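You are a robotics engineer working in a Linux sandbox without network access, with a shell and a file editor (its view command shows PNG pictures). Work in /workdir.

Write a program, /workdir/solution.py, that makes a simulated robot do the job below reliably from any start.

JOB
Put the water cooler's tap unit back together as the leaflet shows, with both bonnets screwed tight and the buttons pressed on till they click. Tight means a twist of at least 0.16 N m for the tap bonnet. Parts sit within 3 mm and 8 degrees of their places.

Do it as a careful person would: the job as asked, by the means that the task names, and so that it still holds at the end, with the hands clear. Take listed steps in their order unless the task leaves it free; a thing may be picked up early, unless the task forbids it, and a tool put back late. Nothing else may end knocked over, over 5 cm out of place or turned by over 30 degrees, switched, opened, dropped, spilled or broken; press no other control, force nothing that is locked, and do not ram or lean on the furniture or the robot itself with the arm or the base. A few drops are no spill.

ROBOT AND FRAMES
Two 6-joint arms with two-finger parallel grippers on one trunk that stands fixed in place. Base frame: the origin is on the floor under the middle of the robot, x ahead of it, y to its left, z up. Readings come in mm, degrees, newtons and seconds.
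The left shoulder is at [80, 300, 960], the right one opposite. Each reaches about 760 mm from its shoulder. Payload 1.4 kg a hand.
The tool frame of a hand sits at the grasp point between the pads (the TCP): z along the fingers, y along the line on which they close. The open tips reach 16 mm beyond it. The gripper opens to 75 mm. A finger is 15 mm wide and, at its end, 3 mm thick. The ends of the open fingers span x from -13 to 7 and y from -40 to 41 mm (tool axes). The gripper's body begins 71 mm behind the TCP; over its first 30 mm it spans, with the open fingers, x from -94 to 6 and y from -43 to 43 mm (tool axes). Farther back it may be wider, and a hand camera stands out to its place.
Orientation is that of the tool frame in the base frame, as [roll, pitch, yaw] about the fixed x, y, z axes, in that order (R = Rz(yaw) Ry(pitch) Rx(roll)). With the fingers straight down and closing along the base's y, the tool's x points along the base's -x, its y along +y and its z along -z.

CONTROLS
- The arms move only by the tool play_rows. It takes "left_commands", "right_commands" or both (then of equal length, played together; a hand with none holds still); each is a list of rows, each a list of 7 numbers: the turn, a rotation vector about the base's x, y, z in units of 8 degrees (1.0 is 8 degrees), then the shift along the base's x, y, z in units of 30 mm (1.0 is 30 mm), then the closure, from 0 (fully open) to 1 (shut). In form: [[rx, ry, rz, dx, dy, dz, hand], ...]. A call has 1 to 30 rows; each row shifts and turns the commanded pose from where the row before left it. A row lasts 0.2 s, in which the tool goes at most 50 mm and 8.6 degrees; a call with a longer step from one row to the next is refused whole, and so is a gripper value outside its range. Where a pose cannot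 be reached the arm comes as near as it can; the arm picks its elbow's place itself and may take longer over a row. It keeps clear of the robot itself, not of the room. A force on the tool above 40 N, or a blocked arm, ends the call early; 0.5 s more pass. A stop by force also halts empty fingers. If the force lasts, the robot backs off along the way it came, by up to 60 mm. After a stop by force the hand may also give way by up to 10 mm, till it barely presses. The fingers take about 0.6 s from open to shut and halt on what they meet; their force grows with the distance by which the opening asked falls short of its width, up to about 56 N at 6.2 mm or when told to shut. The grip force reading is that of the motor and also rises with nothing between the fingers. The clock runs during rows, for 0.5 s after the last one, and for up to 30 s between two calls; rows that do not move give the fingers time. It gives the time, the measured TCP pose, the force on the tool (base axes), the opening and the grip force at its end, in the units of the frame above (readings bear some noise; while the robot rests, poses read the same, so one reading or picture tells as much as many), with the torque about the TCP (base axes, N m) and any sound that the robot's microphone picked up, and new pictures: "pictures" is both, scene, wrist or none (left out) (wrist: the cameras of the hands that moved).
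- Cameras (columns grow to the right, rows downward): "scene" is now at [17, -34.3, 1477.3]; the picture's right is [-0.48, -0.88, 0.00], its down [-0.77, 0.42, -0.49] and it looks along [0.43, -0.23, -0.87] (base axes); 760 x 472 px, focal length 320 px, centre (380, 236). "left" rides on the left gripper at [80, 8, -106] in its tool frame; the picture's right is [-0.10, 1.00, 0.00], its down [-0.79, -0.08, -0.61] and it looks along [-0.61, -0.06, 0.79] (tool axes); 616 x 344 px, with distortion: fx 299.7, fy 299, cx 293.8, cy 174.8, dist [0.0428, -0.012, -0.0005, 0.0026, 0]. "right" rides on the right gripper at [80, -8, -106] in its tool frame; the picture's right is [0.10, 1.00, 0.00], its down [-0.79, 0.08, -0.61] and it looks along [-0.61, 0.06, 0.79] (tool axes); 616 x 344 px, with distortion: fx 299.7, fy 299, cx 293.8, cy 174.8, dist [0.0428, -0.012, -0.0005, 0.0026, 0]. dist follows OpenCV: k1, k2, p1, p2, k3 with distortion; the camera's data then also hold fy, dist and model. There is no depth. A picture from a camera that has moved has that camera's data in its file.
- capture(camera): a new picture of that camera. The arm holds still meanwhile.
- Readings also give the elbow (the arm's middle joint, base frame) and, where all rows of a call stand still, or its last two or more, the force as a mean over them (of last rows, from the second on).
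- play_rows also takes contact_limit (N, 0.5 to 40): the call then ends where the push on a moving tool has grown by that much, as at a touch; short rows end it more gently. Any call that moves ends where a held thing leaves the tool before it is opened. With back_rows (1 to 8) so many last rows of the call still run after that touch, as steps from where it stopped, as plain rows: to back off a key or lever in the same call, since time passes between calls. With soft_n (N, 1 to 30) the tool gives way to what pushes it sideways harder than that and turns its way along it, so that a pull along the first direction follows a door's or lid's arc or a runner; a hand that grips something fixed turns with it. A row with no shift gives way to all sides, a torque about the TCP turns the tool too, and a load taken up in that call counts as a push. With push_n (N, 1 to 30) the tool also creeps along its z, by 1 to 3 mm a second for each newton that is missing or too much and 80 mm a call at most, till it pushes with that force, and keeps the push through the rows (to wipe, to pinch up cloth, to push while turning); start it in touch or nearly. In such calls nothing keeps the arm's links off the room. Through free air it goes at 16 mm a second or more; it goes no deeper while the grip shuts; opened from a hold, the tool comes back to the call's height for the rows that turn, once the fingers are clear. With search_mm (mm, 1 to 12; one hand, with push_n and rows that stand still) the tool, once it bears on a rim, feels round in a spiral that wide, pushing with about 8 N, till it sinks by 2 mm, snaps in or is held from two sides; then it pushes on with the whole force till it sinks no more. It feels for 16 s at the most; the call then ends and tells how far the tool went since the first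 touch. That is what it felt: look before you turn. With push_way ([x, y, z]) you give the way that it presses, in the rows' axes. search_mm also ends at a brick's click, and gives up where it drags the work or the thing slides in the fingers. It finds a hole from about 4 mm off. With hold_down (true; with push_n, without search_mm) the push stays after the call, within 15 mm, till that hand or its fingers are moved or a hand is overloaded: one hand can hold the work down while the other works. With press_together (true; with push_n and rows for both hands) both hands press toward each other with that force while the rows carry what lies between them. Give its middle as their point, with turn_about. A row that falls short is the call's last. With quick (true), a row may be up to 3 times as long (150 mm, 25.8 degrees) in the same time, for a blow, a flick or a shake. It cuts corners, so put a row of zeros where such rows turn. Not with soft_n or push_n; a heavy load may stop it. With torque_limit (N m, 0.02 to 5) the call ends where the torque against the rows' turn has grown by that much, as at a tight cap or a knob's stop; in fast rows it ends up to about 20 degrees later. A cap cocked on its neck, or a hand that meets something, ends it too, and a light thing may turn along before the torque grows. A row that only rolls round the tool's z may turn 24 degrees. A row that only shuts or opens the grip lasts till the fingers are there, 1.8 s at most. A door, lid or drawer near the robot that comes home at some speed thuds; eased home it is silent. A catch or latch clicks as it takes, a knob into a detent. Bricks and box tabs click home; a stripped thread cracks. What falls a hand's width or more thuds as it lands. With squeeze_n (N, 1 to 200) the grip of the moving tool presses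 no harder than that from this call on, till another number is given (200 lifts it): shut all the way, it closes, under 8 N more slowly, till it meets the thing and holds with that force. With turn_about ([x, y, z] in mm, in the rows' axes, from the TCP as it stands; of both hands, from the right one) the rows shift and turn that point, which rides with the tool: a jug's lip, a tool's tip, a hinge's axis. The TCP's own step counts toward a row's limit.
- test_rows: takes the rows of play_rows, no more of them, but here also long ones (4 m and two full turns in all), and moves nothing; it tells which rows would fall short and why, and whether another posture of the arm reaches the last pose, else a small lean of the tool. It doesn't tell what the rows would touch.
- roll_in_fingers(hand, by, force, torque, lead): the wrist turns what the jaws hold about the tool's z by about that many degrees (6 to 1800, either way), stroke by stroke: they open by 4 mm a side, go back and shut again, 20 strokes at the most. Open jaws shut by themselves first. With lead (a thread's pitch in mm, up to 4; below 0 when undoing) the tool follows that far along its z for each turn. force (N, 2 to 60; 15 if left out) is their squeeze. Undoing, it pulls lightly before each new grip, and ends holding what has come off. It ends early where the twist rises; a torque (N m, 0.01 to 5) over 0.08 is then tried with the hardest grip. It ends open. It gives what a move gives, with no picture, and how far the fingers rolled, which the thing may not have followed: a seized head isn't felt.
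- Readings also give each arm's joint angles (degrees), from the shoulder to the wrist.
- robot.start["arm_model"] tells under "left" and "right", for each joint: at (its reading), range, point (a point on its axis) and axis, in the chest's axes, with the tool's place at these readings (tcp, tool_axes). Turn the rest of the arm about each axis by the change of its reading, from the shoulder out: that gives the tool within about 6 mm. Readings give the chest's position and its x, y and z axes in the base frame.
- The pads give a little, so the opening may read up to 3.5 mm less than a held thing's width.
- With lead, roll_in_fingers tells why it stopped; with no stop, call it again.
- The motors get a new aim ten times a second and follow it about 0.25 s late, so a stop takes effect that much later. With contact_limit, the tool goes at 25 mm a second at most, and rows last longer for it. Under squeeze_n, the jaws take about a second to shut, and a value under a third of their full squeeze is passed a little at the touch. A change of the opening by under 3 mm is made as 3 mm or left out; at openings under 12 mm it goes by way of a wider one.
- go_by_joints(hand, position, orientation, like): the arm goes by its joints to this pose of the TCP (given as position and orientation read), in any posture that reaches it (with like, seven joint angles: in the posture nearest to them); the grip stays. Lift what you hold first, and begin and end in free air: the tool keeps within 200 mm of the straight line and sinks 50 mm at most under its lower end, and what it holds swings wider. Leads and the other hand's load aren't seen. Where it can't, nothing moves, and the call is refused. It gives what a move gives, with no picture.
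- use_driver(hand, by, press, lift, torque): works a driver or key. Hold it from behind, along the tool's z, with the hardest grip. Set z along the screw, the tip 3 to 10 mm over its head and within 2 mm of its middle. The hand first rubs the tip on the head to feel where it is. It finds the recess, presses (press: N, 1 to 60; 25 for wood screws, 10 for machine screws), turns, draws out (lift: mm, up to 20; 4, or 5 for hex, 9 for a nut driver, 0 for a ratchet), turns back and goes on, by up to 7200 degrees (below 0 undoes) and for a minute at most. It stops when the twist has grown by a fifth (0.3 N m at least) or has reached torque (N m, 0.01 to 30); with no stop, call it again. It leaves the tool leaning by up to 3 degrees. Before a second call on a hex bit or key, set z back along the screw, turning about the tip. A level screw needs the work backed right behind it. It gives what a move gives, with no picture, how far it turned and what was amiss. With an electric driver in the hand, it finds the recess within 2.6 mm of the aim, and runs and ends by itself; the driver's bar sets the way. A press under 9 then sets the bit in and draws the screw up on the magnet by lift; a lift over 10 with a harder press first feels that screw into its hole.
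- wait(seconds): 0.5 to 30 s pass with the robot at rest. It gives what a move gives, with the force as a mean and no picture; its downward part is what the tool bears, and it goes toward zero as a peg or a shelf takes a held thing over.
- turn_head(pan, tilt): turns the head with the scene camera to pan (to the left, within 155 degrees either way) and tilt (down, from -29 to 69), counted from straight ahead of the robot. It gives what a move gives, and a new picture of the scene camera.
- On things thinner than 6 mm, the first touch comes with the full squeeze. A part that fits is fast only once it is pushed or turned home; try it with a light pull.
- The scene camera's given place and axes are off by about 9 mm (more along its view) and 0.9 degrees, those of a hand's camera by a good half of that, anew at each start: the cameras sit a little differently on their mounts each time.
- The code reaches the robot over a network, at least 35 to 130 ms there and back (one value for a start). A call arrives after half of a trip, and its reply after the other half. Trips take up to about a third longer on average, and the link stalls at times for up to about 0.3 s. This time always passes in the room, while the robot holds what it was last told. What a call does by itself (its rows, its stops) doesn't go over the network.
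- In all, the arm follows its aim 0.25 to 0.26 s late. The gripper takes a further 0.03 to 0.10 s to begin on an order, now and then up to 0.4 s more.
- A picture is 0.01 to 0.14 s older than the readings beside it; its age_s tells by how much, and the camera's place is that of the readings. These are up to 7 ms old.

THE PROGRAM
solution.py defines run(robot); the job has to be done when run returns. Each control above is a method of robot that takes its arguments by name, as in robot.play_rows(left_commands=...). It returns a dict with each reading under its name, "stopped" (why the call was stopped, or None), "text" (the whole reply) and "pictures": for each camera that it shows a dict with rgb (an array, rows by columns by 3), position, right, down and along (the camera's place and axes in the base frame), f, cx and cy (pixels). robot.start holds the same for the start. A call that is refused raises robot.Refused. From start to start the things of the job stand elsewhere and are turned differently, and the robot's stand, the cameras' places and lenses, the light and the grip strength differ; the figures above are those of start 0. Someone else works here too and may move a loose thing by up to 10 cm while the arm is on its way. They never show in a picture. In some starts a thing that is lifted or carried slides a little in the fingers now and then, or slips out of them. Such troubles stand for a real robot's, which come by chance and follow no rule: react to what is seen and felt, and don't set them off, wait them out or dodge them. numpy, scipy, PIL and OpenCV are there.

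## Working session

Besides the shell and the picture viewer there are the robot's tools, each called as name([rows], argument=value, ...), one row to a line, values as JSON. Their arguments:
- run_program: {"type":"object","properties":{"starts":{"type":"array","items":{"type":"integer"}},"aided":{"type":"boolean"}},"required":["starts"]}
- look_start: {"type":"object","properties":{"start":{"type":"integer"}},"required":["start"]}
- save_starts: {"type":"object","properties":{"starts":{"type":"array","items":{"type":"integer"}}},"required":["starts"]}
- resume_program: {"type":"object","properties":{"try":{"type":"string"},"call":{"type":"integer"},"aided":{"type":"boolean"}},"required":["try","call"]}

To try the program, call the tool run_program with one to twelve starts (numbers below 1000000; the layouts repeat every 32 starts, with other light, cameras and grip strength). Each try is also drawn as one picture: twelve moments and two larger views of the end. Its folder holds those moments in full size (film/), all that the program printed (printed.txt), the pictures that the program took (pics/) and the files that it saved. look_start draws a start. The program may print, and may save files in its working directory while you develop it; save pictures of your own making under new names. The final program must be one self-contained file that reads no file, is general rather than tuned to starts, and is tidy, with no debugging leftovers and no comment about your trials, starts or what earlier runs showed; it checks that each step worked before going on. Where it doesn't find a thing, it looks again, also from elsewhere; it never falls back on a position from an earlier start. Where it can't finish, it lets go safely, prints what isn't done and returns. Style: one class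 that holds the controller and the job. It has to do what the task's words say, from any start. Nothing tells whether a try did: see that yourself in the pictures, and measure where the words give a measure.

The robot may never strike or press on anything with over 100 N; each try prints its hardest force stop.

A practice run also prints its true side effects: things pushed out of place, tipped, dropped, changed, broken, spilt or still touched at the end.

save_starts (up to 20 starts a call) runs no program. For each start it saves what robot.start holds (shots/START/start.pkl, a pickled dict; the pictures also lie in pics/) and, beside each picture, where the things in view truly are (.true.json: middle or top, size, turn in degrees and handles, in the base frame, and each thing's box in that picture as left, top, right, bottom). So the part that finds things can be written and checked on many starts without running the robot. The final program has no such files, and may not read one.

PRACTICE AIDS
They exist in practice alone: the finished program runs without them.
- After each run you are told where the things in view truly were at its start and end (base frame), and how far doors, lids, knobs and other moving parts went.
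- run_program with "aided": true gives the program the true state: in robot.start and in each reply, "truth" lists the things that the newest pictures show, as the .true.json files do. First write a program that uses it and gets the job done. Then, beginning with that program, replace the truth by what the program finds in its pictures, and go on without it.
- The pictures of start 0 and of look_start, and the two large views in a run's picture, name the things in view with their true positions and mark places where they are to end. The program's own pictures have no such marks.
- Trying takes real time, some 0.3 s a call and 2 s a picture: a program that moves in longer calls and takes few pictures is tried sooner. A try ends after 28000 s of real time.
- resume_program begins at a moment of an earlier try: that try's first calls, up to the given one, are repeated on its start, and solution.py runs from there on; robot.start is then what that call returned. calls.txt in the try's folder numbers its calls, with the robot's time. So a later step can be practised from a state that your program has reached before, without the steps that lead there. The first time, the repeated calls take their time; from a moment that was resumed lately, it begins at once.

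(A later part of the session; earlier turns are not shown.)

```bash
s=s.replace("""        return self.follow(hand, [joints] * 8, learn=0, force=self.bend(hand, joints, force, point), **options)""","""        ramp = np.linspace(0.2, 1, 6)[:, None] * self.bend(hand, joints, force, point)
        return self.follow(hand, [joints] * len(ramp), learn=0, lead=ramp, **options)""")
open('/workdir/src/d_move.py','w').write(s)
s=open('/workdir/src/e_find.py').read()
s=s.replace("def locate(self, views, part, rests, near=None):","def locate(self, views, part, rests):").replace('''"""Looks for a part in charted pictures, where no other known thing is. Returns whether it is there."""''','''"""Looks for a part in charted pictures, where no other known thing is.

        Gives the likeliest place and its merit, which must be over 1 for the part to count as found.
        """''')
s=s.replace("""        if near is not None:
            allowed &= np.linalg.norm((carry(mat, coarse) - near)[..., :2], axis=2) < 150
""","").replace("        part.found = sorted(found, key=lambda match: -match[0])\n","").replace("default=(0, None))","default=(0, np.eye(4)))")
s=s.replace("        return part.known\n","        return merit / need, carry(mat @ frame, part.model.middle)\n")
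open('/workdir/src/e_find.py','w').write(s)
s=open('/workdir/src/f_job.py').read().replace("if place is not None and (part.kind == 'bonnet' or merit < 1.6):","if part.kind == 'bonnet' or merit < (1 if part.kind == 'grille' else 1.6):").replace("[::1]","").replace("azimuth(-(self.where(hand) @ inverse(grasp.hold))[:3, 0] * -1)","azimuth((self.where(hand) @ inverse(grasp.hold))[:3, 0])")
open('/workdir/src/f_job.py','w').write(s)
E
cat > dev/x_dev.py <<'E'
import pickle,time,os,sys,traceback,glob
np.set_printoptions(precision=1,suppress=True,linewidth=220,legacy='1.25')
NAMES={'drip pan':'pan','drip float':'float','drip grille':'grille','tap seal':'seal','tap plunger':'plunger','tap spring':'spring','tap bonnet':'bonnet','blue tap button':'blue','grey tap button':'grey','cooler tap unit':'unit'}
KEEP=False; LOG=[None]; DEPTH=[0]; SIX=np.array([57.3,57.3,57.3,1,1,1])
def log(*a):
    if LOG[0] is None: LOG[0]=open('dev.txt','w')
    print(' '*DEPTH[0],*a,file=LOG[0],flush=True)
class Wrap:
    def __init__(s,robot,n=0): s.r=robot; s.start=robot.start; s.Refused=robot.Refused; s.n=n; s.truth=list(robot.start.get('truth',[])); s.log=[]; s.last=robot.start; s.seen={}
    def __getattr__(s,k):
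        f=getattr(s.r,k)
        def g(**a):
            try: r=f(**a)
            except s.Refused as e: log('REFUSED',k,e); raise
            s.n+=1
            if r.get('truth') and r.get('pictures'):
                s.truth=r['truth']
            if 'time_s' in r: s.last=r
            s.log.append((s.n,k,a,{q:v for q,v in r.items() if q not in('pictures','arm_model')}))
            odd=[l for l in r.get('text','').split('\n') if l and not l.startswith(('left','right','time_s','chest','head pan','taken','truth','stops so far'))]
            if odd and k not in('capture','turn_head'): log('!#%d'%s.n,' | '.join(odd)[:200])
            return r
        return g
def truth_frame(t):
    k=NAMES[t['name']]; c=np.array(t['centre'],float); yaw=t.get('yaw',0)*DEG
    if k=='unit': return shift(*c[:2],740)@turn(Z*(yaw+np.pi/2))@shift(-16.5)
    if k=='bonnet' and abs(t.get('tilt',0))>45: return shift(*c)@turn(Z*yaw)@turn(-Y*np.pi/2)@shift(z=-23)
    return shift(c[0],c[1],t['foot_top_z'][0])@turn(Z*(yaw+np.pi/2)*(k in('pan','grille')))
class Dev(TapUnitJob):
    shots=None; note=''
    def open_view(s,name,picture):
        v=super().open_view(name,picture); v.fits=[]; v.n=s.robot.n; v.note=s.note
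        if s.shots is None: s.shots=[]
        s.flush(); s.shots.append(v)
        if KEEP: pickle.dump(dict(name=name,picture=picture,job=s.freeze(),truth=s.robot.truth,note=s.note),open('v%04d.pkl'%v.n,'wb'))
        return v
    def flush(s,keep=1):
        if not keep: pickle.dump(s.robot.log,open('log.pkl','wb'))
        while s.shots and len(s.shots)>keep:
            v=s.shots.pop(0); g=235/max(60,np.percentile(v.rgb[::4,::4],99))
            im=cv2.resize(cv2.convertScaleAbs(v.rgb,alpha=float(g)),None,fx=2,fy=2,interpolation=cv2.INTER_CUBIC)
            for pixels,normals,offsets,left,strength,ok in {f[-1][:4]:f for f in sorted(v.fits,key=lambda f:float(f[-1].split(':')[1]))}.values():
                for u,l,st in zip((((pixels+normals*(offsets-left)[:,None]+.5)*2-.5)*8).astype(int).tolist(),left,strength):
                    cv2.circle(im,u,7,(0,255,0) if abs(l)<.8 and st>1.6 else (255,0,255) if st>1.6 else (255,160,0),-1,cv2.LINE_AA,3)
            if v.camera.name!='scene': im=np.ascontiguousarray(im[::-1,::-1])
            cv2.putText(im,'%d %s %s %s'%(v.n,v.camera.name,v.note,' '.join(f[-1] for f in v.fits))[:110],(6,24),0,.7,(255,255,0),2)
            cv2.imwrite('o%04d.jpg'%v.n,im[...,::-1],[1,85])
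    def report_fit(s,view,group,pixels,normals,offsets,left,strength,support):
        view.fits.append((pixels,normals,offsets,left,strength,'%s:%.2f'%(group[0].name[:4],support)))
    def freeze(s):
        return pickle.dumps({k:v for k,v in vars(s).items() if k not in('robot','shots','reply')})
    def checkpoint(s,tag):
        open('ck_%s.pkl'%tag,'wb').write(pickle.dumps((s.robot.n,s.freeze()))); log('CHECKPOINT',tag,'call',s.robot.n,'t',s.robot.last.get('time_s'),'cpu %.0f'%time.process_time())
    def sd(s,thing,rel=None,at=(0,0,0)):
        J=s.twists(thing)-s.twists(rel); p=carry(s.where(thing),at); J=np.vstack([J[:3]/DEG,J[3:]-skew(p)@J[:3]]); return np.sqrt(np.diag(J@s.doubt@J.T).clip(0))
    def true_of(s,p):
        c=carry(s.where(p),p.model.middle); T=[t for t in s.robot.truth if NAMES.get(t['name'])==p.name.split()[0]]
        if not T: return ''
        t=min(T,key=lambda t:np.linalg.norm(t['centre']-c)); return 'TRUE d%s tilt %s'%(c-t['centre'],t.get('tilt'))
    def state_of(s,p):
        F=inverse(s.where(s.unit))@s.where(p); return '%s@%s %s ax%s y%.1f %s'%(p.name,p.parent.name,F[:3,3],F[:2,2]/DEG,azimuth(F[:3,0])/DEG,s.true_of(p))
    def study(s,hand,*parts):
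        v=super().study(hand,*parts); log('#%d'%v.n,hand.name[0],' '.join(f[-1] for f in v.fits if f[-1][:4]!='fing'),s.state_of(parts[0]) if parts else ''); return v
    def force(s,h): r=s.reply; return 'F%s T%s op %.1f'%(np.array(r[h.name+'_force']),np.array2string(np.array(r[h.name+'_torque']),precision=2),h.opening)
    def settle(s,hand,goal,about=(0,0,0),allowed=(1,1,1.5,.7,.7,1),tries=8):
        n=s.robot.n; DEPTH[0]+=100; r=super().settle(hand,goal,about,allowed,tries); DEPTH[0]-=100
        if s.robot.n>n: log('settle',s.robot.n-n,s.miss(hand,goal,about)*SIX,'' if r else 'FAIL')
        return r
    def nudge(s,hand,goal,about,allowed,**o):
        r=super().nudge(hand,goal,about,allowed,**o)
        if DEPTH[0]<100: log('nudge #%d'%s.robot.n,s.miss(hand,goal,about)*SIX,'h %.1f'%s.height(hand.move) if hand.held else '',s.force(hand))
        return r
    def press(s,hand,force,point,**o):
        r=super().press(hand,force,point,**o)
        if hand.held: log('press',force,'h %.1f'%s.height(hand.move),s.force(hand),s.sounds)
        return r
    def twist(s,hand,part,angle,step,force,limit):
        n=len(s.robot.log); r=super().twist(hand,part,angle,step,force,limit); q=s.robot.log[-2][3]; U=s.local(s.unit)
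        log('twist #%d %.0f of %.0f'%(s.robot.n,r[0]/DEG,angle/DEG),r[1],q[hand.name+'_force'],q[hand.name+'_torque'],'unit',U[:2,3],'%.1f'%(azimuth(U[:3,0])/DEG)); return r
    def travel(s,hand,frame):
        t=time.process_time(); r=super().travel(hand,frame)
        if not r or time.process_time()-t>3: log('travel',hand.name,r,frame[:3,3],'%.0fs'%(time.process_time()-t))
        return r
    def locate(s,views,part,rests):
        r=super().locate(views,part,rests); log('locate',len(views),'%.1f'%r[0],s.state_of(part) if part.known else (part.name,r[1])); return r
    def plan(s,parts,side):
        t=time.process_time(); m=super().plan(parts,side); T=m.target
        log('PLAN',m.part.name,m.side,m.hand.name,'grasp',m.number,'lean',m.grasp.lean,'rating %.1f'%m.rating,'to',T[:3,3],T[:3,2],'%.0fs'%(time.process_time()-t)); return m
    def plan_strokes(s,part):
        r=super().plan_strokes(part); log('STROKES',r[0].name,r[1].lean,r[2]/DEG,r[3]/DEG); return r
    def insist(s,c,trouble):
        if not c: log('TROUBLE #%d'%s.robot.n,trouble)
        super().insist(c,trouble)
    def install(s,name,side):
        s.note=name; s.checkpoint('%s%d'%(name.split()[0],side)); r=super().install(name,side); log('INSTALLED' if r else 'FAILED',name,side); return r
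def traced(name):
    base=getattr(TapUnitJob,name)
    def f(s,*a,**k):
        log('>',name,'#%d'%s.robot.n); DEPTH[0]+=1
        try: return base(s,*a,**k)
        finally: DEPTH[0]-=1
    setattr(Dev,name,f)
for _n in ('take','mate','lay_down','leave_seated','start_thread','screw','hunt','calibrate'): traced(_n)
def remodel(j):
    for t in j.things:
        if t.name=='body': t.model=STALK if t.model.corners[:,0].max()>50 else PALM
        elif t.name=='unit': t.model=UNIT
        elif hasattr(t,'kind'): t.model=SHAPES[t.kind]
def thaw(robot,run,tag):
    n,b=pickle.loads(open(glob.glob('/workdir/runs/%s/ck_%s.pkl'%(run,tag))[0],'rb').read()); j=Dev.__new__(Dev); j.robot=Wrap(robot,n); vars(j).update(pickle.loads(b))
    j.reply=robot.start; remodel(j)
    return j
def replay(run,n):
    d=pickle.load(open(glob.glob('/workdir/runs/%s/v%04d.pkl'%(run,n))[0],'rb')); j=Dev.__new__(Dev); vars(j).update(pickle.loads(d['job']))
    remodel(j); cam=j.hands[HANDS.index(d['name'])].camera if d['name']!='scene' else j.eye
    pic=d['picture']; v=SimpleNamespace(camera=cam,rgb=pic['rgb'],given=lens_of(pic),image=edge_image(pic['rgb']),maps={},fits=[])
    return j,v,d
def guarded(j,f):
    try: f()
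    except Exception: traceback.print_exc(file=sys.stdout); log(traceback.format_exc())
    j.flush(0); print('calls',j.robot.n,'cpu %.0f'%time.process_time())
E
cat > dev/x_run.py <<'E'
def run(robot):
    j=Dev(Wrap(robot)); guarded(j,j.run)
E
cat > dev/x_e1.py <<'E'
KEEP=True
def run(robot):
    j=Dev(Wrap(robot))
    def go():
        j.survey()
        for name,side in STEPS[:3]:
            j.note=name; j.checkpoint(name+'0')
            for k in range(3):
                try:
                    j.recover()
                    if j.advance(name,side): break
                except RuntimeError as e: print(e)
            else: break
    guarded(j,go)
E
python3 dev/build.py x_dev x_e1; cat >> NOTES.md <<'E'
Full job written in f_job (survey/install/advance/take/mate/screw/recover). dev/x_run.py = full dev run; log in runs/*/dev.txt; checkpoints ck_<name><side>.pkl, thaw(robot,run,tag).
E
```

```text
bash: line 140: git: command not found
1868 lines
```

run_program(starts=[8,0,31], aided=true)

```text
start 8: the program ran to its end; ended at 261 s after 141 calls; force stops 0; side effects: none; picture: runs/023_start8/film.png
truly, at the start (base frame, mm): tap seal middle [574.0, 257.0, 751.0], turned -32.0 degrees; tap plunger middle [389.0, 208.0, 766.0], turned -66.0 degrees; tap spring middle [399.0, 27.0, 748.0], turned 65.0 degrees; tap seal middle [337.0, -266.0, 751.0], turned -172.0 degrees; tap plunger middle [397.0, -194.0, 766.0], turned -122.0 degrees; tap spring middle [435.0, 110.0, 748.0], turned 180.0 degrees; drip pan middle [301.0, 89.0, 752.0], turned -91.0 degrees; drip float middle [402.0, -333.0, 752.0], turned 91.0 degrees; drip grille middle [335.0, -125.0, 755.0], turned -90.0 degrees; tap bonnet middle [348.0, 306.0, 757.0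], turned -101.0 degrees; blue tap button middle [501.0, 251.0, 748.0], turned 72.0 degrees; tap bonnet middle [480.0, -240.0, 757.0], turned -137.0 degrees; grey tap button middle [408.0, -121.0, 748.0], turned 159.0 degrees; cooler tap unit middle [510.0, -20.0, 829.0], turned -90.0 degrees; yellow plug middle [339.0, 477.0, 745.0], turned -90.0 degrees; tap unit leaflet middle [690.0, -16.0, 973.0], turned -90.0 degrees
truly, at the end (base frame, mm): tap seal middle [574.0, 257.0, 751.0], turned -32.0 degrees; tap plunger middle [389.0, 208.0, 766.0], turned -66.0 degrees; tap spring middle [399.0, 27.0, 748.0], turned 65.0 degrees; tap seal middle [337.0, -266.0, 751.0], turned -172.0 degrees; tap plunger middle [397.0, -194.0, 766.0], turned -122.0 degrees; tap spring middle [435.0, 110.0, 748.0], turned 180.0 degrees; drip pan middle [492.0, -19.0, 764.0], turned -90.0 degrees; drip float middle [492.0, -20.0, 768.0], turned 59.0 degrees; drip grille middle [335.0, -125.0, 755.0], turned -90.0 degrees; tap bonnet middle [348.0, 306.0, 757.0], turned -101.0 degrees; blue tap button middle [501.0, 251.0, 748.0], turned 72.0 degrees; tap bonnet middle [480.0, -240.0, 757.0], turned -137.0 degrees; grey tap button middle [408.0, -121.0, 748.0], turned 159.0 degrees; cup tube middle [358.0, -515.0, 805.0], turned -90.0 degrees; yellow plug middle [339.0, 477.0, 745.0], turned -90.0 degrees; yellow lead middle [218.0, 525.0, 743.0]
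the float sits askew
found no way to grasp the float and seat it
found no way to grasp the float and seat it
calls 141 cpu 29

start 0: the program ran to its end; ended at 201 s after 98 calls; force stops 0; side effects: none; picture: runs/023_start0/film.png
truly, at the start (base frame, mm): tap seal middle [565.0, 106.0, 751.0], turned -132.0 degrees; tap plunger middle [505.0, 157.0, 766.0], turned -169.0 degrees; tap spring middle [456.0, 158.0, 748.0], turned -100.0 degrees; tap seal middle [406.0, -385.0, 751.0], turned 129.0 degrees; tap plunger middle [372.0, -343.0, 766.0], turned 73.0 degrees; tap spring middle [500.0, -284.0, 748.0], turned -3.0 degrees; drip pan middle [452.0, 33.0, 752.0], turned 54.0 degrees; drip float middle [507.0, -236.0, 752.0], turned 45.0 degrees; drip grille middle [435.0, -225.0, 755.0], turned -90.0 degrees; tap bonnet middle [652.0, 32.0, 757.0], turned -96.0 degrees; blue tap button middle [605.0, 199.0, 748.0], turned -157.0 degrees; tap bonnet middle [651.0, -333.0, 757.0], turned -178.0 degrees; grey tap button middle [530.0, -377.0, 748.0], turned 10.0 degrees; yellow lead middle [318.0, 425.0, 743.0]; yellow plug middle [439.0, 377.0, 745.0], turned -90.0 degrees; cup tube middle [458.0, -615.0, 805.0], turned -90.0 degrees
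truly, at the end (base frame, mm): tap seal middle [565.0, 106.0, 751.0], turned -132.0 degrees; tap plunger middle [505.0, 157.0, 766.0], turned -169.0 degrees; tap spring middle [456.0, 158.0, 748.0], turned -100.0 degrees; tap seal middle [406.0, -385.0, 751.0], turned 129.0 degrees; tap plunger middle [372.0, -343.0, 766.0], turned 73.0 degrees; tap spring middle [500.0, -284.0, 748.0], turned -3.0 degrees; drip pan middle [595.0, -119.0, 767.0], turned 90.0 degrees; drip float middle [507.0, -236.0, 752.0], turned 45.0 degrees; drip grille middle [435.0, -225.0, 755.0], turned -90.0 degrees; tap bonnet middle [652.0, 32.0, 757.0], turned -96.0 degrees; blue tap button middle [605.0, 199.0, 748.0], turned -157.0 degrees; tap bonnet middle [651.0, -333.0, 757.0], turned -178.0 degrees; grey tap button middle [530.0, -377.0, 748.0], turned 10.0 degrees; yellow lead middle [318.0, 425.0, 743.0]; cup tube middle [458.0, -615.0, 805.0], turned -90.0 degrees; yellow plug middle [439.0, 473.0, 745.0], turned -90.0 degrees
the pan sits askew
found no way to grasp the pan and seat it
found no way to grasp the pan and seat it
calls 98 cpu 30

start 31: the program ran to its end; ended at 30 s after 11 calls; force stops 0; side effects: none; picture: runs/023_start31/film.png
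truly, at the start (base frame, mm): tap seal middle [446.0, -135.0, 751.0], turned -152.0 degrees; tap plunger middle [411.0, 117.0, 766.0], turned 0.0 degrees; tap spring middle [324.0, 67.0, 748.0], turned 21.0 degrees; tap seal middle [582.0, -490.0, 751.0], turned -151.0 degrees; tap plunger middle [626.0, -335.0, 766.0], turned -118.0 degrees; tap spring middle [479.0, -362.0, 748.0], turned -1.0 degrees; drip pan middle [398.0, -3.0, 752.0], turned -88.0 degrees; drip float middle [355.0, -364.0, 752.0], turned 93.0 degrees; drip grille middle [385.0, -225.0, 755.0], turned -90.0 degrees; tap bonnet middle [552.0, 81.0, 757.0], turned -112.0 degrees; blue tap button middle [558.0, 12.0, 748.0], turned -86.0 degrees; tap bonnet middle [550.0, -322.0, 757.0], turned 92.0 degrees; grey tap button middle [408.0, -346.0, 748.0], turned 80.0 degrees; yellow plug middle [389.0, 377.0, 745.0], turned -90.0 degrees; yellow lead middle [268.0, 425.0, 743.0]; yellow plug middle [389.0, 473.0, 745.0], turned -90.0 degrees
truly, at the end (base frame, mm): tap seal middle [446.0, -135.0, 751.0], turned -152.0 degrees; tap plunger middle [411.0, 117.0, 766.0], turned 0.0 degrees; tap spring middle [324.0, 67.0, 748.0], turned 21.0 degrees; tap plunger middle [626.0, -335.0, 766.0], turned -118.0 degrees; tap spring middle [479.0, -362.0, 748.0], turned -1.0 degrees; drip pan middle [398.0, -3.0, 752.0], turned -88.0 degrees; drip float middle [355.0, -364.0, 752.0], turned 93.0 degrees; drip grille middle [385.0, -225.0, 755.0], turned -90.0 degrees; tap bonnet middle [552.0, 81.0, 757.0], turned -112.0 degrees; blue tap button middle [558.0, 12.0, 748.0], turned -86.0 degrees; tap bonnet middle [550.0, -322.0, 757.0], turned 92.0 degrees; grey tap button middle [408.0, -346.0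, 748.0], turned 80.0 degrees; cooler tap unit middle [560.0, -120.0, 829.0], turned -90.0 degrees; yellow lead middle [268.0, 425.0, 743.0]; yellow plug middle [389.0, 473.0, 745.0], turned -90.0 degrees; green plug middle [387.0, 537.0, 745.0], turned -90.0 degrees
Traceback (most recent call last):
  File "solution.py", line 1849, in guarded
    try: f()
         ~^^
  File "solution.py", line 1858, in go
    j.survey()
    ~~~~~~~~^^
  File "solution.py", line 1399, in survey
    views += self.look_down(carry(self.where(self.mat), [x, y * hand.side, 10]), (310, 380))
             ~~~~~~~~~~~~~~^^^^^^^^^^^^^^^^^^^^^^^^^^^^^^^^^^^^^^^^^^^^^^^^^^^^^^^^^^^^^^^^^
  File "solution.py", line 1370, in look_down
    self.park(self.other(hand))
    ~~~~~~~~~^^^^^^^^^^^^^^^^^^
  File "solution.py", line 1049, in park
    self.insist(self.travel(hand, frame), f'the {hand.name} hand did not get out of the way')
    ~~~~~~~~~~~^^^^^^^^^^^^^^^^^^^^^^^^^^^^^^^^^^^^^^^^^^^^^^^^^^^^^^^^^^^^^^^^^^^^^^^^^^^^^^
  File "solution.py", line 1823, in insist
    super().insist(c,trouble)
    ~~~~~~~~~~~~~~^^^^^^^^^^^
  File "solution.py", line 1044, in insist
    raise RuntimeError(trouble)
RuntimeError: the right hand did not get out of the way
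calls 11 cpu 2
```

```bash
cd /workdir; ls; ls runs | tail -20; wc -l src/*.py dev/*.py
```

```text
all_starts.txt
dev
pics
runs
shots
solution.py
src
start0
tools_list.py
021_start17
021_start18
021_start2
021_start23
021_start26
021_start29
021_start31
021_start4
021_start7
022_start0
022_start10
022_start18
022_start26
022_start29
022_start31
022_start4
022_start7
023_start0
023_start31
023_start8
   356 src/a_geom.py
   188 src/b_models.py
    74 src/b_models_dev.py
   271 src/c_see.py
   234 src/d_move.py
   113 src/e_find.py
   137 src/e_plan.py
   429 src/f_job.py
    61 dev/ba.py
    42 dev/ba2.py
    26 dev/base0.py
    58 dev/base1.py
     6 dev/build.py
    52 dev/bundle.py
    18 dev/det.py
    43 dev/kin.py
    20 dev/layouts.py
    28 dev/lib.py
    22 dev/mont.py
    16 dev/om.py
    24 dev/sfm.py
    34 dev/surv.py
   121 dev/x_dev.py
    14 dev/x_e1.py
    31 dev/x_grip.py
     2 dev/x_run.py
    24 dev/x_settle.py
  2444 total
```

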